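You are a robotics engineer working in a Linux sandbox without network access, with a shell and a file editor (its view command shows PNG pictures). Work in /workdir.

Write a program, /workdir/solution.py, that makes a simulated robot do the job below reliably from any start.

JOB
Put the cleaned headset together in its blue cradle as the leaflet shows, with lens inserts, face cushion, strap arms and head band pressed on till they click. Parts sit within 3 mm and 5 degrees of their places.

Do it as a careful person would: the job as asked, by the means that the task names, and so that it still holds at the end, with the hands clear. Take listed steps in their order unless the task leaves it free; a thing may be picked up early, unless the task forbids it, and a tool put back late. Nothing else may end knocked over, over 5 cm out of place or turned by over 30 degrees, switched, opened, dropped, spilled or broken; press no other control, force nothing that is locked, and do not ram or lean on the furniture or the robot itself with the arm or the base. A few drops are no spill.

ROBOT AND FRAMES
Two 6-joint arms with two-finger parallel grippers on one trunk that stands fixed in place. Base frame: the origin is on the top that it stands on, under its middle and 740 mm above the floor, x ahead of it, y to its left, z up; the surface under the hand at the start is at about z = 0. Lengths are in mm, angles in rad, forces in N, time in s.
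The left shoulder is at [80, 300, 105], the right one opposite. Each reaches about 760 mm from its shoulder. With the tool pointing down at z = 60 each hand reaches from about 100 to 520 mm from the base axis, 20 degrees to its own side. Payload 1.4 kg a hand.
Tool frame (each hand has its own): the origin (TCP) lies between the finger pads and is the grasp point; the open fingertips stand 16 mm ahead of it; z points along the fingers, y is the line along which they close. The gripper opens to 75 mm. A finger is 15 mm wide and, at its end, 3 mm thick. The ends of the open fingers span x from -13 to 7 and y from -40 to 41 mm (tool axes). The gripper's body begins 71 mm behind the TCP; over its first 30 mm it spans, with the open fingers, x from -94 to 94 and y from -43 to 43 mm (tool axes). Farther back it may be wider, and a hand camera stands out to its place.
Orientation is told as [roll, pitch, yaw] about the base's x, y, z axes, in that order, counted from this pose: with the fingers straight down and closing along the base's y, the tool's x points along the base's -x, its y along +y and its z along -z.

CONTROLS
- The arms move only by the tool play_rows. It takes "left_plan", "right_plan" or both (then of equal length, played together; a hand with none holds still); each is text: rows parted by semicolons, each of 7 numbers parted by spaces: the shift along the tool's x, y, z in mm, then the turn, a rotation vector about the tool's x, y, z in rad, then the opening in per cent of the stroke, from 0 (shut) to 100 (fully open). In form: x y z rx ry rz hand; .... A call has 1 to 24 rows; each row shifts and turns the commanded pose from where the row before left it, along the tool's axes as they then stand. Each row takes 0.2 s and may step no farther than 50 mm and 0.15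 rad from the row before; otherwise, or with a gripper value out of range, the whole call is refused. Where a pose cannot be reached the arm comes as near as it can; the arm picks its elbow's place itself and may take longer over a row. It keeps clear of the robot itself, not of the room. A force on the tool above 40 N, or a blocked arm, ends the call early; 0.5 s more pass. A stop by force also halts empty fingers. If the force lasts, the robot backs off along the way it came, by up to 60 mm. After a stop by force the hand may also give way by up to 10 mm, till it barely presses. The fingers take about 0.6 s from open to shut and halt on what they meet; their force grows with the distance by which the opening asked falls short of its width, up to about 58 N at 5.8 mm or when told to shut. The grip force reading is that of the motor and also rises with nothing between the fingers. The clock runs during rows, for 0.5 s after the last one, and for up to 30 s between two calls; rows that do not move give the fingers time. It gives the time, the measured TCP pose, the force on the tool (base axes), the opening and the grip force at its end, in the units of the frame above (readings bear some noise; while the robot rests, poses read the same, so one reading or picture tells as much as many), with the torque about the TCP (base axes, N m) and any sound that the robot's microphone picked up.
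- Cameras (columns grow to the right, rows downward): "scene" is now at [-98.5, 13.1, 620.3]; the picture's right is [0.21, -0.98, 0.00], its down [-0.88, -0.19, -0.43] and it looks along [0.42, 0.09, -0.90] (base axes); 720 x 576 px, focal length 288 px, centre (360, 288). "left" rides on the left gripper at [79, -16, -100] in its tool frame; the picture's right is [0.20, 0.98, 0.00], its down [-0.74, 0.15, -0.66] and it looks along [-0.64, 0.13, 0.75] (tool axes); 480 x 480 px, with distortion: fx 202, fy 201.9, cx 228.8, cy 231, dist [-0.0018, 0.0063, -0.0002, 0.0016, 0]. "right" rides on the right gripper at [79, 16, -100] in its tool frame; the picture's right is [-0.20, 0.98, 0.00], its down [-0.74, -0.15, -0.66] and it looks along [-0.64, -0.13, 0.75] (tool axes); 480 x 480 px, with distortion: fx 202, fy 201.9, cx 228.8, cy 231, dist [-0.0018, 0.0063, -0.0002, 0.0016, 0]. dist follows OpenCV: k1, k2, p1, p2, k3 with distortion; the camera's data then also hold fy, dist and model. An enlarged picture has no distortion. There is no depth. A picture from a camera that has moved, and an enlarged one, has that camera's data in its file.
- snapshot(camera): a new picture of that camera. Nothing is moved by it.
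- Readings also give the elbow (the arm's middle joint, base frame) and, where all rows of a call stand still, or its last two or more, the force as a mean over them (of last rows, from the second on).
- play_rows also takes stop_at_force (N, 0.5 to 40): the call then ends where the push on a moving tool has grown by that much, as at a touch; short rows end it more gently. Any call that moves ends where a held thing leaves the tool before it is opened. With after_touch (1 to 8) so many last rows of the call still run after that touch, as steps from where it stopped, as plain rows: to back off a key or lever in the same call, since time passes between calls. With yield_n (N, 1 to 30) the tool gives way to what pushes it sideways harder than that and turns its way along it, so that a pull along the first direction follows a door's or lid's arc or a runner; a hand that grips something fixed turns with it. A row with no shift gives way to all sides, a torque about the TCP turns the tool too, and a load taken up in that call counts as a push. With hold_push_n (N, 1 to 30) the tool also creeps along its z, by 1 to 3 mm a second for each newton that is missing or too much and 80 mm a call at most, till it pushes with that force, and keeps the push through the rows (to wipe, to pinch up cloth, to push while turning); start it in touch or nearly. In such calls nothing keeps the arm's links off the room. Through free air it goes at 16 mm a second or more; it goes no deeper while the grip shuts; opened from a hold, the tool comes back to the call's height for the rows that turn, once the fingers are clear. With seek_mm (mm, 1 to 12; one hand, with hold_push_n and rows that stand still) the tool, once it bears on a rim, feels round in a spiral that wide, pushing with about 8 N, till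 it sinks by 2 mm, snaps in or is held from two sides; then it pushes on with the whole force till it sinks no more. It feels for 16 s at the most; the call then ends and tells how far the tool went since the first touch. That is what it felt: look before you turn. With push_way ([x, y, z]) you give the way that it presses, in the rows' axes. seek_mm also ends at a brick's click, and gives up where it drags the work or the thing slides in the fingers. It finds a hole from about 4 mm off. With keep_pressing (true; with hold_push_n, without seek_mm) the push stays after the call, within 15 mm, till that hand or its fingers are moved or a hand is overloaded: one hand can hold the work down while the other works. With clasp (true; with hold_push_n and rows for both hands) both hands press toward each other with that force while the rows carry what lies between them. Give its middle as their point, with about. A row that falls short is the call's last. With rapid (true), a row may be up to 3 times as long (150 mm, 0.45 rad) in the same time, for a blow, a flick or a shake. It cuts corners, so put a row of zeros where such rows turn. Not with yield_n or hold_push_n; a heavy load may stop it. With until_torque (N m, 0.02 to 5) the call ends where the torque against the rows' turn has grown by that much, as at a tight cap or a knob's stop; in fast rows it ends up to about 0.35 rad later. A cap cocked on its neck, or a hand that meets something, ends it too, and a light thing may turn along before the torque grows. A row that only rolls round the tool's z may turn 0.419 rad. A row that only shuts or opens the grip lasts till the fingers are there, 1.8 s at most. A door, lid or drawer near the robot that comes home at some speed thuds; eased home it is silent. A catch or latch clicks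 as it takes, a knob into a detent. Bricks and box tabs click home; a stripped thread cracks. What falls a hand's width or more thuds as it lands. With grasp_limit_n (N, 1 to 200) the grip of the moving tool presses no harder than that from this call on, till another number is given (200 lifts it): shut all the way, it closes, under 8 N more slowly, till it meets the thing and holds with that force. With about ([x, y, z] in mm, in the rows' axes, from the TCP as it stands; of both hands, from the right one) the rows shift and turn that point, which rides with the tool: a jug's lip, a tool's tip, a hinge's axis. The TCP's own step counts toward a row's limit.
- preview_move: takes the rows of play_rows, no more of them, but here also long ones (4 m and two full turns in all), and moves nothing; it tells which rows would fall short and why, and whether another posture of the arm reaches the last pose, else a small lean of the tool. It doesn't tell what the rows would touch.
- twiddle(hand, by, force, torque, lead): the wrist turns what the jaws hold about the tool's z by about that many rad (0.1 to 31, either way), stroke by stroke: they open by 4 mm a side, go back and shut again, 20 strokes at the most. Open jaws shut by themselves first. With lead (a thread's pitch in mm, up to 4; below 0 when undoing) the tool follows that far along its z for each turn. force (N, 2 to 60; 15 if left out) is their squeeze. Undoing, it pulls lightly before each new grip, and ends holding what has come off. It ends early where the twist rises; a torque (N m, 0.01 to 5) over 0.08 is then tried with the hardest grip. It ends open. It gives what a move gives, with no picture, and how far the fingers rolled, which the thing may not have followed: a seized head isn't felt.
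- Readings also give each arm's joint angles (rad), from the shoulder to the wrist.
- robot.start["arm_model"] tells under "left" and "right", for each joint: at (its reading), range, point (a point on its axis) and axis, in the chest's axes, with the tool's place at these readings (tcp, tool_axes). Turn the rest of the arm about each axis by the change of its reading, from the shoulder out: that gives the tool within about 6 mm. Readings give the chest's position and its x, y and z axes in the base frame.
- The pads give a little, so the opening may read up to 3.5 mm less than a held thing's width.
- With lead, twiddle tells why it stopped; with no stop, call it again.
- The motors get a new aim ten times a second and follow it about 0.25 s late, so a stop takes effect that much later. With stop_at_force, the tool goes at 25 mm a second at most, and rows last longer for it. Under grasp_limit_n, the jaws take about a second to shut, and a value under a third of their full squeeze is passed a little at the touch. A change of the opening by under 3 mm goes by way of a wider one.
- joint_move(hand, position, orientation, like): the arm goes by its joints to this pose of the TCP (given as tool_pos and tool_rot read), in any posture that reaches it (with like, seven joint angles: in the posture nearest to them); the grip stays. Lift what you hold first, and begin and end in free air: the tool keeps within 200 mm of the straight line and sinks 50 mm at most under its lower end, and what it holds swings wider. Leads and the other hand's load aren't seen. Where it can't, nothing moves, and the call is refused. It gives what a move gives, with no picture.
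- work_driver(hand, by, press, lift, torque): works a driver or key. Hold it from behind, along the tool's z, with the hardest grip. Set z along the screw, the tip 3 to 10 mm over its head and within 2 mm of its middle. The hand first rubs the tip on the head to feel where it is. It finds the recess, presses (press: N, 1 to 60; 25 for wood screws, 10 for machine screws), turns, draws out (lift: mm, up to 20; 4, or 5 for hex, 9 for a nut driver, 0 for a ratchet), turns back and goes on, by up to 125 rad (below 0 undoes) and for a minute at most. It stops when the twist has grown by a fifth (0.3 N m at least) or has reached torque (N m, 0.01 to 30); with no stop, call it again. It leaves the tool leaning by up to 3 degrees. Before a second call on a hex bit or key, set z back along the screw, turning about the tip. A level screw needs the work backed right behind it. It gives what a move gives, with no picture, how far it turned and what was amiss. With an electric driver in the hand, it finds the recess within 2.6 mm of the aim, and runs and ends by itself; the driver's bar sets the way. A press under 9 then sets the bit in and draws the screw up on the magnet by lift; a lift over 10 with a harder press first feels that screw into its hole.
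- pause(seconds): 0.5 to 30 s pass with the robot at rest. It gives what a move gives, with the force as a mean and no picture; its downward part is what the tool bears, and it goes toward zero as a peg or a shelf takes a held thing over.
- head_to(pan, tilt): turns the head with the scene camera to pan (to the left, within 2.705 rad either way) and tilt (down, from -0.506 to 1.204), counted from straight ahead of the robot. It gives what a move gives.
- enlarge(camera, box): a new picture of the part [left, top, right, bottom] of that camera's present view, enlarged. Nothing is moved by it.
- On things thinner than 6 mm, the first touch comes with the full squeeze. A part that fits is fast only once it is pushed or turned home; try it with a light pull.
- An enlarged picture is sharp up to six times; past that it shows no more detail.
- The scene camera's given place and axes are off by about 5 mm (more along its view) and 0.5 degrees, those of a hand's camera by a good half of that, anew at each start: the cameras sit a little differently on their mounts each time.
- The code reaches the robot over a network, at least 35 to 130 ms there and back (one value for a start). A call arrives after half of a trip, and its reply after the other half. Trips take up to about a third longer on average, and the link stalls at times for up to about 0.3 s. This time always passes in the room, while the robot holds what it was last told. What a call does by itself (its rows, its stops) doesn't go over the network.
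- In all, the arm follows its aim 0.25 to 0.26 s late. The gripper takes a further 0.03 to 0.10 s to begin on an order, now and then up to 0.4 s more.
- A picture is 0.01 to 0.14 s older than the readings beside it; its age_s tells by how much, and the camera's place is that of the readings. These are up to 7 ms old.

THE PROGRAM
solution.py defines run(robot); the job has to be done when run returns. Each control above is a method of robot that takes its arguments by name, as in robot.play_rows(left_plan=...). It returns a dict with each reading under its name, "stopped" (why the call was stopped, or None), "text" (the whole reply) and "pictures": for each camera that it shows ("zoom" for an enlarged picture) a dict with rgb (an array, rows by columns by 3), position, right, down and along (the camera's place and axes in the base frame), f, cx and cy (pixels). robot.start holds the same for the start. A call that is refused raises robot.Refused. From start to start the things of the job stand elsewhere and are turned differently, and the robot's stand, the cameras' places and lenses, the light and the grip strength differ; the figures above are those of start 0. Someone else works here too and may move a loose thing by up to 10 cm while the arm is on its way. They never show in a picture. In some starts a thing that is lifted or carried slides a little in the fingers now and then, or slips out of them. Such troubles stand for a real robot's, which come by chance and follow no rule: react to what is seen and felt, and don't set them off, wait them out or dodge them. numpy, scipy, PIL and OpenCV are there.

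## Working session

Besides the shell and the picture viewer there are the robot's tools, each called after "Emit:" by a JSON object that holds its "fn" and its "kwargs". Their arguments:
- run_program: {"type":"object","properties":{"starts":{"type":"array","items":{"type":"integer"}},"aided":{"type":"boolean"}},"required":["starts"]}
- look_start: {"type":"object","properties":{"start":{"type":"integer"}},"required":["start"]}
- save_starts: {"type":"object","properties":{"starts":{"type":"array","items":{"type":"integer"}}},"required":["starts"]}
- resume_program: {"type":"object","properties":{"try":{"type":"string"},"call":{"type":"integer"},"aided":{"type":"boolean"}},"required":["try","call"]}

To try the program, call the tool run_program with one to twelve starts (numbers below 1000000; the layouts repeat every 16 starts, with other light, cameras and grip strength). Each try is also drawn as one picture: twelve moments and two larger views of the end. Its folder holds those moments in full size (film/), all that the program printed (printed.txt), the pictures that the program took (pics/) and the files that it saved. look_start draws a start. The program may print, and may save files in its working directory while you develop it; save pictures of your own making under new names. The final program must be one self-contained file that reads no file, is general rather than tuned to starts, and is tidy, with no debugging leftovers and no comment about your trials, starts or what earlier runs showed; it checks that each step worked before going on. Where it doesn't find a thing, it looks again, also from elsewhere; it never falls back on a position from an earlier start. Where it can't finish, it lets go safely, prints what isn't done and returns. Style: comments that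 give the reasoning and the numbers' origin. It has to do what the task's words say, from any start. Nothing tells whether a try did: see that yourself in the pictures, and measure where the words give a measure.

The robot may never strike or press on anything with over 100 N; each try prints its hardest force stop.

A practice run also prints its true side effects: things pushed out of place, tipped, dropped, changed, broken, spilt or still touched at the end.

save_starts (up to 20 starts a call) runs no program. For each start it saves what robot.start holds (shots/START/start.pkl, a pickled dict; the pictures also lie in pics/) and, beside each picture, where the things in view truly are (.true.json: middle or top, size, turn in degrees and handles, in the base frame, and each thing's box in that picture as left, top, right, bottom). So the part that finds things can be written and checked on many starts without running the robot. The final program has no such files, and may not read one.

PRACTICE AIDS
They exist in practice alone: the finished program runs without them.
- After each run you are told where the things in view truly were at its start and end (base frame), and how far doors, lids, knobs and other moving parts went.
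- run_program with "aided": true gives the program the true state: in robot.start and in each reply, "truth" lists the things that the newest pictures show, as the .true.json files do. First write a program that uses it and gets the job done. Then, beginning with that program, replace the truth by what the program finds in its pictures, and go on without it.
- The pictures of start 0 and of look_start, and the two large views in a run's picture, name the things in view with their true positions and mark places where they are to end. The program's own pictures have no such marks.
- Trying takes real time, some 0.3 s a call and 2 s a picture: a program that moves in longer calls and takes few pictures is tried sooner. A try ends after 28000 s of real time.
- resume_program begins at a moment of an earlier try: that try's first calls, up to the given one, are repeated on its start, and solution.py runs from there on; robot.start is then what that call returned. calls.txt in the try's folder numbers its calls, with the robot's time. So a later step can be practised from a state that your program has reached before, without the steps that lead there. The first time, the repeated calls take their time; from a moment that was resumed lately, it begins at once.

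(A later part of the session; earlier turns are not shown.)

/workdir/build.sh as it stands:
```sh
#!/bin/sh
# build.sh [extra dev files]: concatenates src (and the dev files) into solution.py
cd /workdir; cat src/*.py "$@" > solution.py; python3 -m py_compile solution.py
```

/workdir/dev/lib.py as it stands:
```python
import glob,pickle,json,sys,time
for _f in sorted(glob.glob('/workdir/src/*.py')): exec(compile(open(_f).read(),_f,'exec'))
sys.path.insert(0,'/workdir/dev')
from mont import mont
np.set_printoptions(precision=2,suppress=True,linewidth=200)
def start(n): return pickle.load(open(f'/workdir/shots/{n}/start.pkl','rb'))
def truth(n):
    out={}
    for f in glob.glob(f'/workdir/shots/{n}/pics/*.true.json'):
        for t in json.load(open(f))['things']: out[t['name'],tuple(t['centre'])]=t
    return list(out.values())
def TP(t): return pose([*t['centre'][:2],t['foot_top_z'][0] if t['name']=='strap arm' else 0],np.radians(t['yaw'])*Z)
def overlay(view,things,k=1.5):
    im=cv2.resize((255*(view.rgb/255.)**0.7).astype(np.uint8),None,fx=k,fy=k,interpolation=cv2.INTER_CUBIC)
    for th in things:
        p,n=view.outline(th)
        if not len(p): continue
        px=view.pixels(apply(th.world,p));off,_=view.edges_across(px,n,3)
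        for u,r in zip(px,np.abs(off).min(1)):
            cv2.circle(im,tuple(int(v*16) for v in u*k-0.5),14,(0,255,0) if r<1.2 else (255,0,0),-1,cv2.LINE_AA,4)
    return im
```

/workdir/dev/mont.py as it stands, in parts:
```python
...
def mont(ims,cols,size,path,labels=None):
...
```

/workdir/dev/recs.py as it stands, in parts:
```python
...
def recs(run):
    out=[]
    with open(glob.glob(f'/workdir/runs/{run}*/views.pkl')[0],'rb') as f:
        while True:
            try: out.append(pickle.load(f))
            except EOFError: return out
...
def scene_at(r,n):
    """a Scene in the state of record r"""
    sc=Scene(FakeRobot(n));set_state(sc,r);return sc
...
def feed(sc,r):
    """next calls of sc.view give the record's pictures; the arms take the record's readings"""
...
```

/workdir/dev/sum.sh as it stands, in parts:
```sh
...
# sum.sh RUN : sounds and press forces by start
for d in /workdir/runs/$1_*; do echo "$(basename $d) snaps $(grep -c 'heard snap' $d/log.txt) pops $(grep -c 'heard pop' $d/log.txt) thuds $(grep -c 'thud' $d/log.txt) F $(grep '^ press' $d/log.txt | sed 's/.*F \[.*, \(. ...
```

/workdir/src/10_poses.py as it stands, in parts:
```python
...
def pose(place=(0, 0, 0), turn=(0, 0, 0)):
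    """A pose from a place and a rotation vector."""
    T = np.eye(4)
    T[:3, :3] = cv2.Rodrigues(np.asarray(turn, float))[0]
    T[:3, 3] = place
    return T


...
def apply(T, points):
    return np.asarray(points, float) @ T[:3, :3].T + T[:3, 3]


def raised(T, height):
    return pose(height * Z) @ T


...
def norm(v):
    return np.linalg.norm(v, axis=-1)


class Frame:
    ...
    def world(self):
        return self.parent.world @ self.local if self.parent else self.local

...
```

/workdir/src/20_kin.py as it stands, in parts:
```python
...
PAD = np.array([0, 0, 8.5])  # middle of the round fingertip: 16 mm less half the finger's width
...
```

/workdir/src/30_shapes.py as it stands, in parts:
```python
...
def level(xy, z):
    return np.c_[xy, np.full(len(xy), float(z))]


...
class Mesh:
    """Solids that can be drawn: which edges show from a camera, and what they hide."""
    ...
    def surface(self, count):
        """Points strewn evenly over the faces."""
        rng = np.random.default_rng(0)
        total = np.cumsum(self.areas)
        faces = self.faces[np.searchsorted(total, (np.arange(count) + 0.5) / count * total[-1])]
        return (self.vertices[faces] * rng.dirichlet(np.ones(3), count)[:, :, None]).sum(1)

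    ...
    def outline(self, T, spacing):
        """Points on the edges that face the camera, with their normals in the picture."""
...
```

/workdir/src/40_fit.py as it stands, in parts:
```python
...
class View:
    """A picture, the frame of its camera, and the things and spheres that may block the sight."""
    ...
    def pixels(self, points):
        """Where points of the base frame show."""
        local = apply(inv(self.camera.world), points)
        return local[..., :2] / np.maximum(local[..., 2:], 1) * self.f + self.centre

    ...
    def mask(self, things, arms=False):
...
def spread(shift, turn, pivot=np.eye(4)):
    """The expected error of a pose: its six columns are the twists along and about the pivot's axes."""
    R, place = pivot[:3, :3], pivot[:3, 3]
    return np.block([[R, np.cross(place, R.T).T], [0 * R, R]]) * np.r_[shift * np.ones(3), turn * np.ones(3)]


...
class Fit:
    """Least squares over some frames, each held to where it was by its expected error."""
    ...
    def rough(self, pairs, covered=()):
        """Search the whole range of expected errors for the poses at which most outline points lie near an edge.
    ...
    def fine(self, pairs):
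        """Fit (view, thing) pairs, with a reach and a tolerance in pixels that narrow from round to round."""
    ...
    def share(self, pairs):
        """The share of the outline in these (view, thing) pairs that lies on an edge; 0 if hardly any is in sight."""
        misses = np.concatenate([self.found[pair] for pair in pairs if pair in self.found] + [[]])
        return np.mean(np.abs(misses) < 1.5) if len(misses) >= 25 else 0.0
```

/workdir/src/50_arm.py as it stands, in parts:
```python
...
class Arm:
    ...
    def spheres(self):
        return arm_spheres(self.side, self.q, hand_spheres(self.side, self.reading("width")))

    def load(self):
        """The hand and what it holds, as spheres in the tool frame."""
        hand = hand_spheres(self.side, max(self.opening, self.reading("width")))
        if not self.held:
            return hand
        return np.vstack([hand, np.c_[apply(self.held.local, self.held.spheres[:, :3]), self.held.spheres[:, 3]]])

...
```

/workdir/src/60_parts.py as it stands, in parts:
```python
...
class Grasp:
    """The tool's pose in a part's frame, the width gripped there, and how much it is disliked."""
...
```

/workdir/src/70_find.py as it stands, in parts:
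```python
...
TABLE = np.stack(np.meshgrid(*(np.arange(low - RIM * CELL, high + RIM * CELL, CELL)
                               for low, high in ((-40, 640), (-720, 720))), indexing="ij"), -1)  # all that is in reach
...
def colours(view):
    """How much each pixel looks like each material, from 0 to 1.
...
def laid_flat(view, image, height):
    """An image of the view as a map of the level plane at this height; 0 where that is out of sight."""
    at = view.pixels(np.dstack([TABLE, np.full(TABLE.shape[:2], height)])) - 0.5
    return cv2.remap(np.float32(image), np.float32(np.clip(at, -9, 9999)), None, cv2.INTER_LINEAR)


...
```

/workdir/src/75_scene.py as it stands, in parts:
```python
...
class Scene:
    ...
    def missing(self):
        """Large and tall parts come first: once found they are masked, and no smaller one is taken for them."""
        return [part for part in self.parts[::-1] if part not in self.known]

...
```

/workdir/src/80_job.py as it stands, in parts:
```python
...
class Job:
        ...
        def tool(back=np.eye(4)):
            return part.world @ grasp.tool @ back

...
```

```bash
cd /workdir && cat > /tmp/tumble.py <<'E'
def tumbles(view, part, covered):
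    """The likeliest poses, at any tilt, of a part that fell and may lean on something.

    A pose scores by how much of the part's colour its silhouette covers, less all else that it covers.
    The best 150 of some thousand guesses near where it went missing each climb on their own.
    """
    likeness = colours(view)[part.marks[0][0]]
    clear = 1 - cv2.dilate(view.mask(covered, True), np.ones((3, 3), np.uint8))
    gain = np.pad((likeness - 0.4 - 0.6 * cv2.blur(likeness * clear, (25, 25))) * clear, 1, constant_values=-1)
    points, normals = part.mesh.surface(80), part.mesh.normals[part.mesh.strewn(80)]
    middle, eye, rng = points.mean(0), view.camera.world[:3, 3], np.random.default_rng(0)

    def posed(guesses):
        """A guess is where the line of sight through the middle meets the table, the lowest point's height and a turn."""
        R = Rotation.from_rotvec(guesses[:, 3:] / 50).as_matrix()
        turned = (points - middle) @ R.transpose(0, 2, 1)
        ground = level(guesses[:, :2], 0)
        centres = ground + (eye - ground) * ((np.abs(guesses[:, 2]) - turned[:, :, 2].min(1)) / eye[2])[:, None]
        return R, centres, turned

    def scores(guesses):
        R, centres, turned = posed(guesses)
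        sight = (eye - centres) / norm(eye - centres)[:, None]
        facing = np.maximum((sight[:, None] @ R)[:, 0] @ normals.T, 0)
        x, y = np.clip(view.pixels(turned + centres[:, None]) + 1, 0, view.size + 1).astype(int).T
        return (facing * gain[y, x].T).mean(1) - np.abs(guesses[:, 2]) / 5000

    near = norm(TABLE - part.last_seen) < 300
    spots = TABLE[near][np.argsort(-laid_flat(view, gain[1:-1, 1:-1], 0)[near])[:400]]
    guesses = np.c_[rng.choice(spots, 9000), rng.uniform(0, 25, 9000), 50 * Rotation.random(9000, rng).as_rotvec()]
    guesses = guesses[np.argsort(-scores(guesses))[:150]]
    for stride in np.geomspace(10, 1, 14):
        steps = guesses[:, None] + stride * rng.standard_normal((150, 30, 6)) * (np.arange(30) > 0)[:, None]
        guesses = steps[np.arange(150), scores(steps.reshape(-1, 6)).reshape(150, 30).argmax(1)]
    sc=scores(guesses);o=np.argsort(-sc)
    R, centres, _ = posed(guesses[o])
    return [pose(c, Rotation.from_matrix(r).as_rotvec()) @ pose(-middle) for r, c in zip(R, centres)],sc[o]
E
cat > /tmp/b.py <<'E'
exec(open('/workdir/dev/recs.py').read());exec(open('/tmp/tumble.py').read())
def strewn(self,count):
    total=np.cumsum(self.areas);return np.searchsorted(total,(np.arange(count)+0.5)/count*total[-1])
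Mesh.strewn=strewn
from PIL import Image
TR={2:(269,-131,77),6:(186,-80,79),13:(241,-89,79),4:(210,-59,13)}
ims=[]
for s,n in ((2,85),(6,95),(13,107),(4,96)):
    run=f'024_start{s}/';R={r['n']:r for r in recs(f'024_start{s}/../024_start{s}')};r=R[n];sc=scene_at(r,s);feed(sc,r)
    js=sorted(glob.glob(f'/workdir/runs/{run}pics/*.json'),key=lambda f:int(f.split('/')[-1].split('_')[0]));J=[json.load(open(f)) for f in js];v=r['views'][0]
    k=[i for i,j in enumerate(J) if abs(j['f']-v['f'])<.2 and abs(j['cx']-v['cx'])<.2 and abs(j['cy']-v['cy'])<.2][0]
    j=J[k-1];j['rgb']=np.array(Image.open(js[k-1][:-4]+'png').convert('RGB'))
    view=View(j,sc.head,sc.known,v['spheres']);part=sc.missing()[0];part.last_seen=part.world[:2,3]
    t=time.time();Ts,S=tumbles(view,part,[k for k in sc.known if k is not sc.rack]);print(s,j['f'],'%.1fs'%(time.time()-t),'true',TR[s])
    for T,x in list(zip(Ts,S))[:40:5]: print('  %.3f'%x,apply(T,[0,0,60]).round(),T[:3,2].round(2),T[:3,0].round(2))
    c=view.pixels(np.array(TR[s],float)).astype(int);im=cv2.resize(view.rgb[c[1]-45:c[1]+45,c[0]-45:c[0]+45],None,fx=4,fy=4)
    for p in view.pixels(apply(Ts[0],part.mesh.vertices)): cv2.circle(im,tuple(((p-c+45)*4).astype(int).tolist()),1,(255,0,0),-1)
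    ims.append(im)
mont(ims,4,(360,360),'/workdir/pics/v.png',[2,6,13,4])
E
python3 /tmp/b.py
```

```text
2 1426.8 0.5s true (269, -131, 77)
  0.015 [15. 38. 64.] [-0.29  0.23  0.93] [-0.31 -0.94  0.13]
  0.014 [45.  6. 63.] [-0.23  0.24  0.94] [-0.97 -0.02 -0.23]
  0.011 [20. 23. 54.] [-0.32  0.39  0.86] [ 0.65 -0.57  0.5 ]
  0.010 [43. 16. 76.] [-0.24  0.04  0.97] [0.97 0.05 0.24]
  0.008 [13. 24. 56.] [ 0.03  0.52 -0.85] [-1.   -0.05 -0.07]
  0.007 [15. 41. 55.] [ 0.42 -0.21 -0.88] [0.75 0.62 0.21]
  0.007 [33.  7. 62.] [-0.03  0.52  0.86] [ 0.81 -0.49  0.33]
  0.005 [41. -1. 63.] [ 0.16 -0.04 -0.99] [-0.07 -1.    0.03]Traceback (most recent call last):
  File "/tmp/b.py", line 16, in <module>
    c=view.pixels(np.array(TR[s],float)).astype(int);im=cv2.resize(view.rgb[c[1]-45:c[1]+45,c[0]-45:c[0]+45],None,fx=4,fy=4)
                                                        ~~~~~~~~~~^^^^^^^^^^^^^^^^^^^^^^^^^^^^^^^^^^^^^^^^^^^^^^^^^^^^^^^^^^
cv2.error: OpenCV(4.12.0) /io/opencv/modules/imgproc/src/resize.cpp:4208: error: (-215:Assertion failed) !ssize.empty() in function 'resize'
```

```bash
cd /workdir && python3 - <<'E'
s=open('/tmp/b.py').read()
s=s.replace("k=[i for i,j in enumerate(J) if abs(j['f']-v['f'])<.2 and abs(j['cx']-v['cx'])<.2 and abs(j['cy']-v['cy'])<.2][0]","k=[i for i,j in enumerate(J) if abs(j['f']-v['f'])<.2 and abs(j['cx']-v['cx'])<.2 and abs(j['cy']-v['cy'])<.2 and J[i-1]['f']<400][0]")
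open('/tmp/b.py','w').write(s)
E
python3 /tmp/b.py
```

```text
2 285.4 0.5s true (269, -131, 77)
  0.097 [ 306. -141.   35.] [ 0.59 -0.66 -0.45] [ 0.59  0.74 -0.32]
  0.095 [ 300. -140.   40.] [ 0.59 -0.66 -0.46] [ 0.58  0.74 -0.34]
  0.092 [ 294. -137.   51.] [ 0.58 -0.66 -0.48] [ 0.57  0.75 -0.35]
  0.089 [ 293. -136.   55.] [ 0.59 -0.65 -0.48] [ 0.63  0.74 -0.23]
  0.086 [ 286. -133.   67.] [ 0.59 -0.65 -0.48] [ 0.66  0.73 -0.18]
  0.086 [ 288. -132.   58.] [ 0.27  0.24 -0.93] [ 0.28 -0.95 -0.17]
  0.085 [ 312. -148.   25.] [-0.58  0.75  0.31] [ 0.5   0.63 -0.6 ]
  0.084 [ 307. -147.   37.] [-0.62  0.7   0.34] [ 0.35  0.64 -0.68]
6 320.1 0.4s true (186, -80, 79)
  0.071 [217. -78.  49.] [ 0.78  0.06 -0.62] [-0.57  0.49 -0.67]
  0.068 [209. -75.  66.] [-0.06 -0.39 -0.92] [ 0.76 -0.61  0.21]
  0.068 [208. -74.  67.] [-0.06 -0.42 -0.9 ] [ 0.75 -0.62  0.24]
  0.066 [237. -80.  15.] [-0.86 -0.5   0.05] [ 0.48 -0.85 -0.22]
  0.065 [215. -81.  44.] [ 0.8   0.21 -0.57] [-0.21  0.98  0.06]
  0.063 [231. -78.  33.] [-0.85 -0.28  0.45] [ 0.33 -0.94  0.03]
  0.063 [207. -78.  55.] [-0.02  0.46  0.89] [ 0.07 -0.89  0.46]
  0.062 [236. -80.  15.] [-0.86 -0.5   0.13] [ 0.5  -0.87  0.01]
13 275.5 0.5s true (241, -89, 79)
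  0.091 [ 266. -104.   29.] [ 0.91  0.09 -0.4 ] [-0.21 -0.75 -0.63]
  0.087 [290. -98.  25.] [0.95 0.24 0.18] [-0.23  0.24  0.94]
  0.086 [265. -96.  51.] [-0.55 -0.39 -0.74] [ 0.57 -0.82  0.02]
  0.084 [ 273. -105.   23.] [-0.93 -0.12  0.34] [ 0.04 -0.97 -0.23]
  0.084 [ 287. -103.   16.] [-0.97 -0.2   0.13] [ 0.17 -0.97 -0.19]
  0.083 [296. -98.  29.] [0.86 0.24 0.44] [-0.43 -0.1   0.9 ]
  0.082 [ 274. -103.   24.] [-0.93 -0.15  0.33] [ 0.05 -0.95 -0.3 ]
  0.081 [295. -91.  33.] [0.76 0.44 0.47] [ 0.62 -0.3  -0.73]
4 311.8 0.5s true (210, -59, 13)
  0.087 [208. -55.  34.] [ 0.59  0.72 -0.36] [-0.74  0.31 -0.59]
  0.078 [195. -56.  57.] [ 0.6   0.63 -0.49] [-0.76  0.27 -0.59]
  0.075 [192. -78.  46.] [ 0.03 -0.69 -0.72] [ 0.84 -0.38  0.4 ]
  0.071 [209. -55.  31.] [0.28 0.93 0.26] [-0.91  0.34 -0.23]
  0.069 [197. -67.  41.] [0.16 0.84 0.51] [ 0.56 -0.5   0.66]
  0.068 [207. -38.  50.] [-0.02 -0.76 -0.65] [-0.98  0.13 -0.12]
  0.067 [217. -60.  13.] [-0.46 -0.89  0.01] [ 0.72 -0.37  0.59]
  0.066 [204. -56.  43.] [-0.57 -0.67  0.47] [ 0.82 -0.49  0.29]
```

View /workdir/pics/v.png

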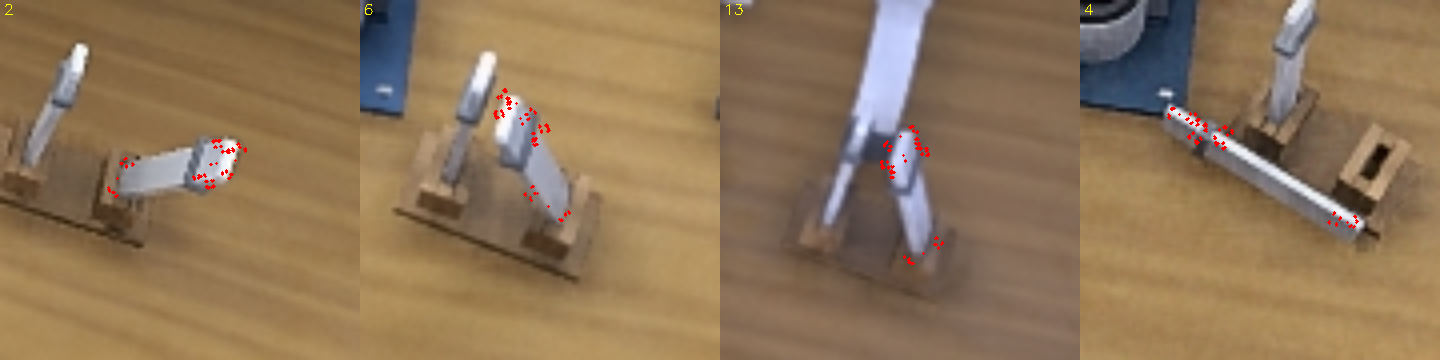

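```bash
cd /workdir && cat > dev/deep.py <<'E'


# ===== development: grip the first lens too deep, and stop after the lenses
_pick2=Job.pick
DEEP=dict(n=0)
def pick2(self,arm,part,grasp):
    DEEP['n']+=1
    if DEEP['n']<=2: grasp=Grasp(raised(grasp.tool,9.0-(grasp.tool@pose(PAD))[2,3]),grasp.width)
    return _pick2(self,arm,part,grasp)
Job.pick=pick2
_install=Job.install
def install(self,like):
    if like[0].name!='lens insert':
        for p in like: p.seat=True
        return
    _install(self,like)
Job.install=install
E
./build.sh dev/hooks.py dev/deep.py
```

```text
(no output)
```

Emit:
{"fn": "run_program", "kwargs": {"starts": [7,10,1,3,5,12]}}

```text
start 7: the program ran to its end; ended at 253 s after 155 calls; force stops 0; side effects: none; picture: runs/025_start7/film.png
truly, at the start (base frame, mm): spacer frame middle [225.0, 148.0, 5.0], turned 32.0 degrees; lens insert middle [514.0, -219.0, 7.0], turned -65.0 degrees; strap arm middle [489.0, -299.0, 68.0], turned -42.0 degrees; lens insert middle [222.0, -292.0, 7.0], turned 136.0 degrees; strap arm middle [531.0, -336.0, 68.0], turned -42.0 degrees; face cushion middle [486.0, -528.0, 16.0], turned 145.0 degrees; head band middle [328.0, -382.0, 46.0], turned 3.0 degrees; leaflet middle [543.0, 49.0, 133.0], turned -45.0 degrees
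truly, at the end (base frame, mm): spacer frame middle [225.0, 148.0, 5.0], turned 32.0 degrees; lens insert middle [306.0, -144.0, 60.0], turned -5.0 degrees; strap arm middle [489.0, -299.0, 68.0], turned -42.0 degrees; lens insert middle [351.0, -189.0, 60.0], turned -55.0 degrees; strap arm middle [531.0, -336.0, 68.0], turned -42.0 degrees; face cushion middle [486.0, -528.0, 16.0], turned 145.0 degrees; head band middle [328.0, -382.0, 46.0], turned 3.0 degrees; headset visor middle [325.0, -169.0, 39.0], turned -45.0 degrees; slotted block middle [510.0, -318.0, 15.0], turned -42.0 degrees
the lens insert did not go home
The headset is together. | t 253.1 real 239

start 10: the program ran to its end; ended at 263 s after 157 calls; force stops 0; side effects: none; picture: runs/025_start10/film.png
truly, at the start (base frame, mm): spacer frame middle [410.0, 300.0, 5.0], turned -101.0 degrees; lens insert middle [460.0, 118.0, 7.0], turned -82.0 degrees; strap arm middle [316.0, -162.0, 68.0], turned -64.0 degrees; lens insert middle [191.0, 185.0, 7.0], turned 174.0 degrees; strap arm middle [341.0, -213.0, 68.0], turned -64.0 degrees; face cushion middle [435.0, -170.0, 16.0], turned -88.0 degrees; head band middle [369.0, -350.0, 46.0], turned 153.0 degrees; slotted block middle [328.0, -188.0, 15.0], turned -64.0 degrees; headset visor middle [310.0, 50.0, 39.0], turned -90.0 degrees; leaflet middle [619.0, 50.0, 133.0], turned -90.0 degrees
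truly, at the end (base frame, mm): spacer frame middle [410.0, 300.0, 5.0], turned -101.0 degrees; lens insert middle [314.0, 82.0, 60.0], turned -19.0 degrees; strap arm middle [316.0, -162.0, 68.0], turned -64.0 degrees; lens insert middle [314.0, 18.0, 60.0], turned -150.0 degrees; strap arm middle [341.0, -213.0, 68.0], turned -64.0 degrees; face cushion middle [435.0, -170.0, 16.0], turned -88.0 degrees; head band middle [369.0, -350.0, 46.0], turned 153.0 degrees; slotted block middle [328.0, -188.0, 15.0], turned -64.0 degrees; headset visor middle [310.0, 50.0, 39.0], turned -90.0 degrees
the lens insert did not go home
the lens insert did not go home
The headset is together. | t 263.0 real 241

start 1: the program ran to its end; ended at 181 s after 115 calls; force stops 0; side effects: none; picture: runs/025_start1/film.png
truly, at the start (base frame, mm): spacer frame middle [411.0, 316.0, 5.0], turned 29.0 degrees; lens insert middle [162.0, 84.0, 7.0], turned -31.0 degrees; strap arm middle [229.0, -105.0, 68.0], turned -96.0 degrees; lens insert middle [453.0, 78.0, 7.0], turned -104.0 degrees; strap arm middle [223.0, -161.0, 68.0], turned -96.0 degrees; face cushion middle [363.0, -153.0, 16.0], turned 176.0 degrees; head band middle [365.0, -351.0, 46.0], turned -16.0 degrees; slotted block middle [226.0, -133.0, 15.0], turned -96.0 degrees; headset visor middle [310.0, 50.0, 39.0], turned -90.0 degrees; leaflet middle [619.0, 50.0, 133.0], turned -90.0 degrees
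truly, at the end (base frame, mm): spacer frame middle [411.0, 316.0, 5.0], turned 29.0 degrees; lens insert middle [314.0, 18.0, 60.0], turned 75.0 degrees; strap arm middle [229.0, -105.0, 68.0], turned -96.0 degrees; lens insert middle [314.0, 82.0, 60.0], turned -140.0 degrees; strap arm middle [223.0, -161.0, 68.0], turned -96.0 degrees; face cushion middle [363.0, -153.0, 16.0], turned 176.0 degrees; head band middle [365.0, -351.0, 46.0], turned -16.0 degrees; slotted block middle [226.0, -133.0, 15.0], turned -96.0 degrees; headset visor middle [310.0, 50.0, 39.0], turned -90.0 degrees
The headset is together. | t 181.4 real 174

start 3: the program ran to its end; ended at 221 s after 127 calls; force stops 0; side effects: none; picture: runs/025_start3/film.png
truly, at the start (base frame, mm): spacer frame middle [401.0, 264.0, 5.0], turned -5.0 degrees; lens insert middle [138.0, 7.0, 7.0], turned -5.0 degrees; strap arm middle [184.0, -175.0, 68.0], turned -76.0 degrees; lens insert middle [241.0, 143.0, 7.0], turned -136.0 degrees; strap arm middle [198.0, -229.0, 68.0], turned -76.0 degrees; face cushion middle [453.0, -195.0, 16.0], turned -81.0 degrees; head band middle [262.0, -351.0, 46.0], turned -162.0 degrees; slotted block middle [191.0, -202.0, 15.0], turned -76.0 degrees; headset visor middle [310.0, -50.0, 39.0], turned -90.0 degrees; leaflet middle [619.0, -50.0, 133.0], turned -90.0 degrees
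truly, at the end (base frame, mm): spacer frame middle [401.0, 264.0, 5.0], turned -5.0 degrees; lens insert middle [314.0, -82.0, 60.0], turned -60.0 degrees; strap arm middle [184.0, -175.0, 68.0], turned -76.0 degrees; lens insert middle [314.0, -18.0, 60.0], turned 170.0 degrees; strap arm middle [198.0, -229.0, 68.0], turned -76.0 degrees; face cushion middle [453.0, -195.0, 16.0], turned -81.0 degrees; head band middle [262.0, -351.0, 46.0], turned -162.0 degrees; slotted block middle [191.0, -202.0, 15.0], turned -76.0 degrees; headset visor middle [310.0, -50.0, 39.0], turned -90.0 degrees
the lens insert did not go home
The headset is together. | t 221.2 real 207

start 5: the program ran to its end; ended at 208 s after 125 calls; force stops 0; side effects: none; picture: runs/025_start5/film.png
truly, at the start (base frame, mm): spacer frame middle [180.0, 483.0, 5.0], turned 4.0 degrees; lens insert middle [321.0, 507.0, 7.0], turned 125.0 degrees; strap arm middle [225.0, 42.0, 68.0], turned -54.0 degrees; lens insert middle [400.0, 566.0, 7.0], turned 72.0 degrees; strap arm middle [258.0, -3.0, 68.0], turned -54.0 degrees; face cushion middle [253.0, -205.0, 16.0], turned 30.0 degrees; head band middle [427.0, 8.0, 46.0], turned 73.0 degrees; slotted block middle [242.0, 20.0, 15.0], turned -54.0 degrees; headset visor middle [310.0, 250.0, 39.0], turned -90.0 degrees
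truly, at the end (base frame, mm): spacer frame middle [180.0, 483.0, 5.0], turned 4.0 degrees; lens insert middle [314.0, 218.0, 60.0], turned -50.0 degrees; strap arm middle [225.0, 42.0, 68.0], turned -54.0 degrees; lens insert middle [314.0, 282.0, 60.0], turned -120.0 degrees; strap arm middle [258.0, -3.0, 68.0], turned -54.0 degrees; face cushion middle [253.0, -205.0, 16.0], turned 30.0 degrees; head band middle [427.0, 8.0, 46.0], turned 73.0 degrees; headset visor middle [310.0, 250.0, 39.0], turned -90.0 degrees; slotted block middle [242.0, 20.0, 15.0], turned -54.0 degrees; leaflet middle [612.0, 320.0, 133.0], turned -90.0 degrees
the lens insert did not go home
The headset is together. | t 207.9 real 193

start 12: the program ran to its end; ended at 192 s after 119 calls; force stops 0; side effects: none; picture: runs/025_start12/film.png
truly, at the start (base frame, mm): spacer frame middle [387.0, 264.0, 5.0], turned -134.0 degrees; lens insert middle [240.0, 331.0, 7.0], turned 105.0 degrees; strap arm middle [393.0, -229.0, 68.0], turned -88.0 degrees; lens insert middle [132.0, 31.0, 7.0], turned 114.0 degrees; strap arm middle [394.0, -289.0, 68.0], turned -89.0 degrees; face cushion middle [427.0, -444.0, 16.0], turned 38.0 degrees; head band middle [150.0, -178.0, 46.0], turned -99.0 degrees; slotted block middle [394.0, -257.0, 15.0], turned -88.0 degrees; headset visor middle [310.0, -50.0, 39.0], turned -90.0 degrees; leaflet middle [617.0, -31.0, 133.0], turned -90.0 degrees
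truly, at the end (base frame, mm): spacer frame middle [387.0, 264.0, 5.0], turned -134.0 degrees; lens insert middle [314.0, -18.0, 60.0], turned -21.0 degrees; strap arm middle [393.0, -229.0, 68.0], turned -88.0 degrees; lens insert middle [314.0, -82.0, 60.0], turned -109.0 degrees; strap arm middle [394.0, -289.0, 68.0], turned -89.0 degrees; face cushion middle [427.0, -444.0, 16.0], turned 38.0 degrees; head band middle [150.0, -178.0, 46.0], turned -99.0 degrees; slotted block middle [394.0, -257.0, 15.0], turned -88.0 degrees; headset visor middle [310.0, -50.0, 39.0], turned -90.0 degrees
The headset is together. | t 191.9 real 179
```

```bash
cd /workdir && for s in 7 10 3 5; do echo "= $s"; grep "^== \|heard\|^ press\|^ held\|^the" runs/025_start$s/log.txt | sed 's/  */ /g' | cut -c1-120; done
```

```text
= 7
== lens insert [ 509. -229.8 124. ] right w 46 lean 15 seat [ 300.1 -154.3 53. -45.1] t 98.3 real 109
 held 44.1 off plan [ 1.8 -0.7 1.3 0.1 0.3 0.1]
 >> 152.5 heard snap
 press off [ 0.5 -0.3 -1. 0. -0.1 0.1] F [6.2, 4.5, 6.5] clicks True t 152.5
== lens insert [ 216.1 -302.4 159.2] right w 46 lean 0 seat [ 345.3 -199.7 53.1 -45.1] t 162.8 real 164
 held 44.1 off plan [ 0.1 0.6 0.5 -0.1 -0. 0.2]
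 press off [ 0.4 -0. -0.2 0.3 0. 0.2] F [-0.1, 0.0, 2.7] clicks False t 214.2
the lens insert did not go home
== lens insert [ 345.6 -199.5 -44.4] right w 46 lean 14 seat [ 345.3 -199.5 52.9 -45.2] t 225.6 real 224
 >> 242.8 heard snap
 held 43.9 off plan [-0. -0.3 -0.7 -0.2 -0. -0.1]
 press off [ 1.2 -0. -0.8 0.2 0.2 0.2] F [0.2, 2.7, 6.1] clicks True t 242.8
= 10
== lens insert [188.7 182.4 154.4] left w 46 lean 0 seat [313.4 16. 53.1 -89.7] t 41.8 real 59
 held 44.4 off plan [-0.1 -0.6 0.6 0.2 -0.1 0.5]
 press off [ 0.4 0. -0.2 0. 0. -0.2] F [-1.7, 3.0, 1.8] clicks False t 105.9
the lens insert did not go home
== lens insert [313.4 15.9 -89.7] left w 46 lean 15 seat [313.2 16. 53. -89.7] t 120.5 real 135
 held 44.4 off plan [ 0.9 1.2 1.3 -0. 0.3 -0. ]
 >> 153.8 heard snap
 press off [ 0.2 -0. -3.3 -0.2 0.8 59.6] F [-1.1, 3.4, 17.9] clicks True t 153.8
 >> 155.2 heard pop
the lens insert did not go home
== lens insert [313.2 15.7 -89.6] right w 46 lean 15 seat [313.2 16. 53. -89.6] t 167.6 real 175
 >> 193.9 heard snap
 held 44.4 off plan [ 0.4 0.2 0.9 -0.4 -0.1 -0.2]
 press off [ -0.4 -0.2 -0.4 -0.2 0.1 179.6] F [-0.9, -1.6, 3.5] clicks True t 193.9
== lens insert [460.1 117. 147. ] left w 46 lean 0 seat [312.7 80.1 53. -89.6] t 207.9 real 201
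 held 44.0 off plan [ 0.6 0.1 -0.8 0. 0.2 -0.9]
 >> 249.9 heard snap
 press off [ 1.5 0.9 -0.1 -0. -0.1 0.2] F [4.9, -6.6, 2.4] clicks True t 249.9
= 3
== lens insert [ 250.5 144.6 -153.7] left w 46 lean 15 seat [323.7 -16.7 53. -90.2] t 41.9 real 57
 held 44.2 off plan [-0.3 -1.9 1.6 0. -0.2 -0.3]
 >> 104.0 heard snap
 press off [-1.2 1.6 -3.5 0.6 0.2 -0.1] F [5.1, -3.4, 21.3] clicks True t 104.0
 >> 105.5 heard pop
the lens insert did not go home
== lens insert [323.8 -16.9 -90.3] right w 46 lean 15 seat [323.4 -16.8 53. -90.1] t 118.3 real 131
 >> 148.4 heard snap
 held 44.6 off plan [ 0.5 -0.9 1.8 0.3 0.1 1.3]
 press off [ 0.7 1.3 -1.1 0.1 -0.2 77.1] F [-2.1, -3.5, 3.6] clicks True t 148.4
== lens insert [147.3 8.4 160.6] right w 46 lean 0 seat [323.3 -80.8 53. -90.1] t 162.1 real 162
 held 44.6 off plan [-0.4 -0.4 -1.2 0.3 0.2 0.7]
 >> 208.7 heard snap
 press off [ 1. -0.4 -0.7 -0.2 -0.1 -0.1] F [4.3, 4.1, 4.6] clicks True t 208.7
= 5
== lens insert [ 405.1 570.8 -152.5] left w 46 lean 0 seat [318.8 285.7 53.1 -90. ] t 59.7 real 65
 held 44.4 off plan [-0.3 -0.3 1.1 -0.2 -0. -0.1]
 >> 108.1 heard snap
 press off [-0.4 1.1 -0.4 0.1 0.1 0.3] F [8.5, -2.3, 2.1] clicks True t 108.1
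== lens insert [ 326.2 511.3 -123.8] left w 46 lean 0 seat [318.7 221.7 53. -89.9] t 117.6 real 117
 held 44.1 off plan [ 0.7 0.7 0.6 -0.1 0.1 0.2]
 press off [ 0.8 0.2 -0.1 0.5 -0.2 -0.1] F [-0.4, -0.9, 3.3] clicks False t 168.8
the lens insert did not go home
== lens insert [319. 222.1 -90.1] left w 46 lean 15 seat [318.7 221.7 53. -90. ] t 180.7 real 178
 >> 197.9 heard snap
 held 43.9 off plan [ 0.7 0.1 -0.5 -0.1 -0.1 0.2]
 press off [ 0.9 0.1 -0.9 -0.1 0.9 -0.5] F [-0.9, 1.9, 5.8] clicks True t 197.9
```

```bash
cd /workdir && cat > /tmp/b.py <<'E'
exec(open('/workdir/dev/recs.py').read());exec(open('/tmp/tumble.py').read())
def strewn(self,count):
    total=np.cumsum(self.areas);return np.searchsorted(total,(np.arange(count)+0.5)/count*total[-1])
Mesh.strewn=strewn
from PIL import Image
TR={2:(269,-131,77),6:(186,-80,79),13:(241,-89,79),4:(210,-59,13)}
ims=[]
for s,n in ((2,85),(6,95),(13,107),(4,96)):
    run=f'024_start{s}/';R={r['n']:r for r in recs(f'024_start{s}/../024_start{s}')};r=R[n];sc=scene_at(r,s);feed(sc,r)
    js=sorted(glob.glob(f'/workdir/runs/{run}pics/*.json'),key=lambda f:int(f.split('/')[-1].split('_')[0]));J=[json.load(open(f)) for f in js];v=r['views'][0]
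    k=[i for i,j in enumerate(J) if abs(j['f']-v['f'])<.2 and abs(j['cx']-v['cx'])<.2 and abs(j['cy']-v['cy'])<.2 and J[i-1]['f']<400][0]
    j=J[k-1];j['rgb']=np.array(Image.open(js[k-1][:-4]+'png').convert('RGB'))
    view=View(j,sc.head,sc.known,v['spheres']);part=sc.missing()[0];part.last_seen=part.world[:2,3]
    t=time.time();Ts,S=tumbles(view,part,[k for k in sc.known if k is not sc.rack])
    zoom=sc.view(None);zoom.things.append(part);pairs=[(zoom,part)];D=[];res=[]
    tree=cKDTree(np.vstack([apply(k.world,k.cloud) for k in sc.known]))
    few=part.spheres[::10,:3]
    for T in Ts:
        if all(min(norm(apply(T@u,few)-apply(U,few)).mean() for u in part.turns)>14 for U in D): D.append(T)
    for T in D[:40]:
        part.local=T;fit=Fit({part:spread(5,0.15,pose(few.mean(0)))})
        fit.rough(pairs,zoom.things);fit=Fit({part:spread(5,0.1,pose(few.mean(0)))}).fine(pairs).fine(pairs);res.append((fit.share(pairs),part.local))
    print(s,len(D),'%.1fs'%(time.time()-t),'true',TR[s]);res.sort(key=lambda r:-r[0])
    for x,T in res[:7]:
        P=apply(T,part.cloud);print('  %.2f'%x,apply(T,[0,0,60]).round(),T[:3,2].round(2),T[:3,0].round(2),'low %.0f gap %.0f'%(P[:,2].min(),tree.query(P)[0].min()))
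    im=zoom.rgb.copy();part.local=res[0][1]
    for p in zoom.pixels(apply(part.world,zoom.outline(part)[0])): cv2.circle(im,tuple(p.astype(int).tolist()),1,(255,0,0),-1)
    ims.append(im)
mont(ims,4,(400,320),'/workdir/pics/v.png',[2,6,13,4])
E
python3 /tmp/b.py
```

```text
2 38 3.3s true (269, -131, 77)
  0.97 [ 283. -127.   62.] [-0.3  -0.25  0.92] [-0.   -0.96 -0.27] low 4 gap 0
  0.80 [ 284. -143.   82.] [ 0.53 -0.13 -0.84] [-0.1  -0.99  0.09] low 27 gap 19
  0.73 [ 293. -136.   54.] [-0.42 -0.05  0.91] [-0.04  1.    0.04] low -4 gap 0
  0.71 [ 291. -130.   55.] [ 0.33  0.2  -0.92] [-0.24 -0.93 -0.29] low -3 gap 0
  0.70 [ 296. -131.   43.] [ 0.67 -0.24 -0.71] [-0.7  -0.53 -0.48] low -5 gap 0
  0.70 [ 304. -138.   36.] [ 0.64 -0.66 -0.39] [ 0.51  0.75 -0.43] low 4 gap 2
  0.69 [ 295. -134.   48.] [ 0.64 -0.65 -0.41] [ 0.47  0.75 -0.47] low 16 gap 11
6 50 3.7s true (186, -80, 79)
  0.95 [197. -79.  68.] [-0.06  0.42  0.91] [-0.21 -0.89  0.4 ] low 12 gap 1
  0.89 [202. -81.  56.] [-0.04  0.43  0.9 ] [-0.21 -0.89  0.41] low 1 gap 0
  0.83 [202. -79.  61.] [ 0.1  -0.39 -0.91] [ 0.25  0.9  -0.36] low 5 gap 0
  0.62 [209. -76.  60.] [ 0.66  0.02 -0.75] [-0.03 -1.   -0.05] low 9 gap 7
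  0.56 [221. -74.  52.] [ 0.75  0.14 -0.64] [-0.64  0.37 -0.67] low 9 gap 13
  0.56 [228. -62.  57.] [ 0.5  -0.09 -0.86] [ 0.14  0.99 -0.02] low 1 gap 5
  0.53 [199. -77.  75.] [ 0.18 -0.34 -0.92] [ 0.06 -0.93  0.36] low 19 gap 0
13 41 3.6s true (241, -89, 79)
  0.98 [ 239. -100.   59.] [-0.01  0.35  0.94] [-0.19 -0.92  0.34] low 2 gap 0
  0.97 [230. -97.  75.] [-0.05  0.34  0.94] [-0.18 -0.93  0.33] low 18 gap 0
  0.80 [230. -96.  78.] [ 0.06 -0.33 -0.94] [-0.18 -0.93  0.32] low 20 gap 0
  0.78 [237. -98.  67.] [ 0.05 -0.34 -0.94] [-0.19 -0.93  0.32] low 9 gap 0
  0.62 [ 261. -100.   44.] [ 0.9   0.06 -0.44] [-0.05  1.    0.05] low 9 gap 2
  0.60 [257. -97.  53.] [ 0.79  0.   -0.61] [-0.   -1.   -0.01] low 9 gap 3
  0.59 [247. -96.  63.] [-0.26 -0.4  -0.88] [-0.21 -0.87  0.46] low 8 gap 0
4 82 4.8s true (210, -59, 13)
  0.94 [208. -58.  25.] [0.41 0.91 0.07] [-0.91  0.41 -0.03] low 10 gap 9
  0.93 [213. -58.  15.] [0.42 0.91 0.04] [-0.91  0.42 -0.02] low 1 gap 4
  0.88 [207. -56.  23.] [ 0.49  0.86 -0.13] [-0.85  0.44 -0.3 ] low 3 gap 5
  0.84 [212. -57.  12.] [-0.45 -0.89  0.02] [ 0.74 -0.36  0.58] low -2 gap 0
  0.83 [204. -61.  24.] [-0.34 -0.92 -0.2 ] [-0.87  0.39 -0.3 ] low 2 gap 3
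  0.82 [199. -59.  34.] [ 0.53  0.81 -0.25] [-0.76  0.33 -0.56] low 11 gap 11
  0.80 [196. -57.  41.] [-0.18 -0.87 -0.46] [ 0.88 -0.35  0.33] low 5 gap 6
```

```bash
cd /workdir && python3 - <<'E'
import glob,re,collections
D=collections.defaultdict(list)
for f in glob.glob('runs/018_*/log.txt')+glob.glob('runs/02[345]_*/log.txt'):
    for l in open(f):
        m=re.match(r'  confirm \[\d+\] (\w+) (.*) (True|False) \[([\d, ]+)\]',l)
        if m:
            s=max(map(int,m[4].split(',')))
            D[('hand' if m[1]!='head' else 'head',m[2],m[3])].append((s,f[5:-8]))
for k in sorted(D):
    v=sorted(D[k])
    print(k,len(v),' '.join('%d(%s)'%(s,f[1:].replace('_start','.')) for s,f in (v[:5] if k[2]=='True' else v[::-1][:4])))
E
```

```text
('hand', 'lens insert', 'False') 8 98(23.25) 43(24.7) 34(24.7) 22(24.7)
('hand', 'lens insert', 'True') 6 97(18.25) 97(23.25) 98(23.21) 99(23.41) 100(18.25)
('hand', 'slotted block', 'False') 176 83(24.4) 79(24.2) 78(24.2) 74(24.4)
('hand', 'slotted block', 'True') 18 70(24.2) 73(24.2) 73(24.6) 73(24.6) 74(24.6)
('hand', 'spacer frame', 'False') 14 45(18.48) 39(18.48) 38(18.48) 33(18.32)
('hand', 'spacer frame', 'True') 7 90(24.0) 94(18.18) 94(18.21) 95(18.16) 95(18.32)
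('hand', 'strap arm', 'False') 203 65(24.4) 64(24.6) 63(24.13) 61(24.4)
('hand', 'strap arm', 'True') 7 65(24.4) 65(24.4) 65(24.6) 66(24.13) 66(24.4)
('head', 'cradle', 'True') 42 88(18.23) 88(23.23) 90(18.16) 90(23.21) 90(24.0)
('head', 'face cushion', 'False') 41 40(25.7) 40(25.7) 40(25.7) 40(24.7)
('head', 'face cushion', 'True') 218 92(24.12) 93(24.12) 93(24.12) 93(24.3) 93(25.3)
('head', 'head band', 'False') 17 37(23.23) 33(23.23) 32(25.7) 32(18.23)
('head', 'head band', 'True') 386 76(23.30) 77(23.30) 80(23.30) 80(23.30) 81(18.46)
('head', 'lens insert', 'False') 6 28(24.7) 28(24.7) 26(24.13) 23(24.7)
('head', 'lens insert', 'True') 239 68(24.13) 77(23.31) 80(24.8) 81(23.18) 81(23.31)
('head', 'slotted block', 'False') 234 85(24.6) 83(24.6) 83(24.6) 80(18.28)
('head', 'slotted block', 'True') 42 83(24.13) 85(18.21) 85(18.48) 86(23.21) 86(23.33)
('head', 'spacer frame', 'False') 123 59(18.21) 59(18.21) 59(18.21) 57(18.21)
('head', 'spacer frame', 'True') 161 86(18.17) 86(18.17) 86(23.17) 86(23.17) 87(18.17)
('head', 'strap arm', 'False') 353 84(24.4) 55(18.17) 53(18.17) 49(24.2)
('head', 'strap arm', 'True') 537 68(24.4) 69(24.4) 69(24.4) 69(24.4) 72(18.17)
```

```bash
cd /workdir && python3 - <<'E'
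import glob,re,collections
D=collections.defaultdict(list)
for f in glob.glob('runs/01[568]_*/log.txt')+glob.glob('runs/02[345]_*/log.txt'):
    look=False
    for l in open(f):
        if l.startswith(' look_round'): look=True
        elif not l.startswith(('  confirm','  fit','zoom')): look=False
        m=re.match(r'  confirm \[\d+\] (\w+) (.*) (True|False) \[([\d, ]+)\]',l)
        if m and look and m[3]=='True':
            s=max(map(int,m[4].split(',')))
            D[('hand' if m[1]!='head' else 'head',m[2])].append((s,f[5:-8]))
for k in sorted(D):
    v=sorted(D[k])
    print(k,len(v),' '.join('%d(%s)'%(s,f[1:].replace('_start','.')) for s,f in v[:7]))
E
grep -n "lens insert False \[98\|lens insert True \[68" -B3 -A3 runs/023_start25/log.txt runs/024_start13/log.txt | cut -c1-160
```

```text
('hand', 'lens insert') 6 97(18.25) 97(23.25) 98(23.21) 99(23.41) 100(18.25) 100(24.7)
('hand', 'slotted block') 18 70(24.2) 73(24.2) 73(24.6) 73(24.6) 74(24.6) 74(24.6) 75(24.6)
('hand', 'spacer frame') 7 90(24.0) 94(18.18) 94(18.21) 95(18.16) 95(18.32) 96(18.48) 96(24.5)
('hand', 'strap arm') 7 65(24.4) 65(24.4) 65(24.6) 66(24.13) 66(24.4) 69(24.4) 71(24.4)
('head', 'cradle') 42 88(18.23) 88(23.23) 90(18.16) 90(23.21) 90(24.0) 90(24.7) 90(25.7)
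('head', 'face cushion') 42 93(24.3) 93(25.3) 94(18.48) 95(18.25) 95(23.25) 95(24.12) 95(25.12)
('head', 'head band') 49 83(24.3) 84(23.30) 86(24.8) 87(24.3) 87(24.5) 87(25.3) 87(25.5)
('head', 'lens insert') 86 81(23.18) 84(18.18) 88(24.8) 91(18.46) 91(25.3) 92(24.1) 92(25.1)
('head', 'slotted block') 42 83(24.13) 85(18.21) 85(18.48) 86(23.21) 86(23.33) 87(18.16) 87(18.46)
('head', 'spacer frame') 38 86(18.17) 86(23.17) 87(24.1) 87(25.1) 89(24.7) 89(25.7) 90(18.23)
('head', 'strap arm') 4 72(18.17) 77(18.28) 90(24.5) 96(24.8)
runs/023_start25/log.txt-30- look_round right for ['lens insert']
runs/023_start25/log.txt-31- look_round head for ['lens insert']
runs/023_start25/log.txt-32- look_round left for ['lens insert']
runs/023_start25/log.txt:33:  confirm [18] left lens insert False [98] [172.  148.    0.   59.6] from guess 0
runs/023_start25/log.txt-34- look_round right for ['lens insert']
runs/023_start25/log.txt-35-  confirm lens insert hidden [136. 392.]
runs/023_start25/log.txt-36-  confirm [19] right lens insert False [11] [160.  352.    0.  119.3] from guess 0
--
runs/024_start13/log.txt-55-  confirm [42] head strap arm True [94] [ 245.1  -55.8    7.5 -100.6] from guess 0
runs/024_start13/log.txt-56-  confirm [43] head face cushion True [99] [ 357.6 -228.9    0.    19.8] from guess 1
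runs/024_start13/log.txt-57-  confirm [44] head spacer frame True [93] [225.6 494.5   0.  104.2] from guess 0
runs/024_start13/log.txt:58:  confirm [45] head lens insert True [68] [ 52.3 108.3  -0.  145.7] from guess 0
runs/024_start13/log.txt-59-== lens insert [ 52.3 108.3 145.7] left w 46 lean 0 seat [254.4 176.1  53.  -90.2] t 134.3 real 236
runs/024_start13/log.txt-60-  sight [46]  1 ins97 | [  6.1 -11.8  -1.6  -0.1  -1.1   0.2] 
runs/024_start13/log.txt-61-  sight [47]  1 ins95 | [ 0.7 -0.6 -1.4  0.4  0.6 -0.1] 
```

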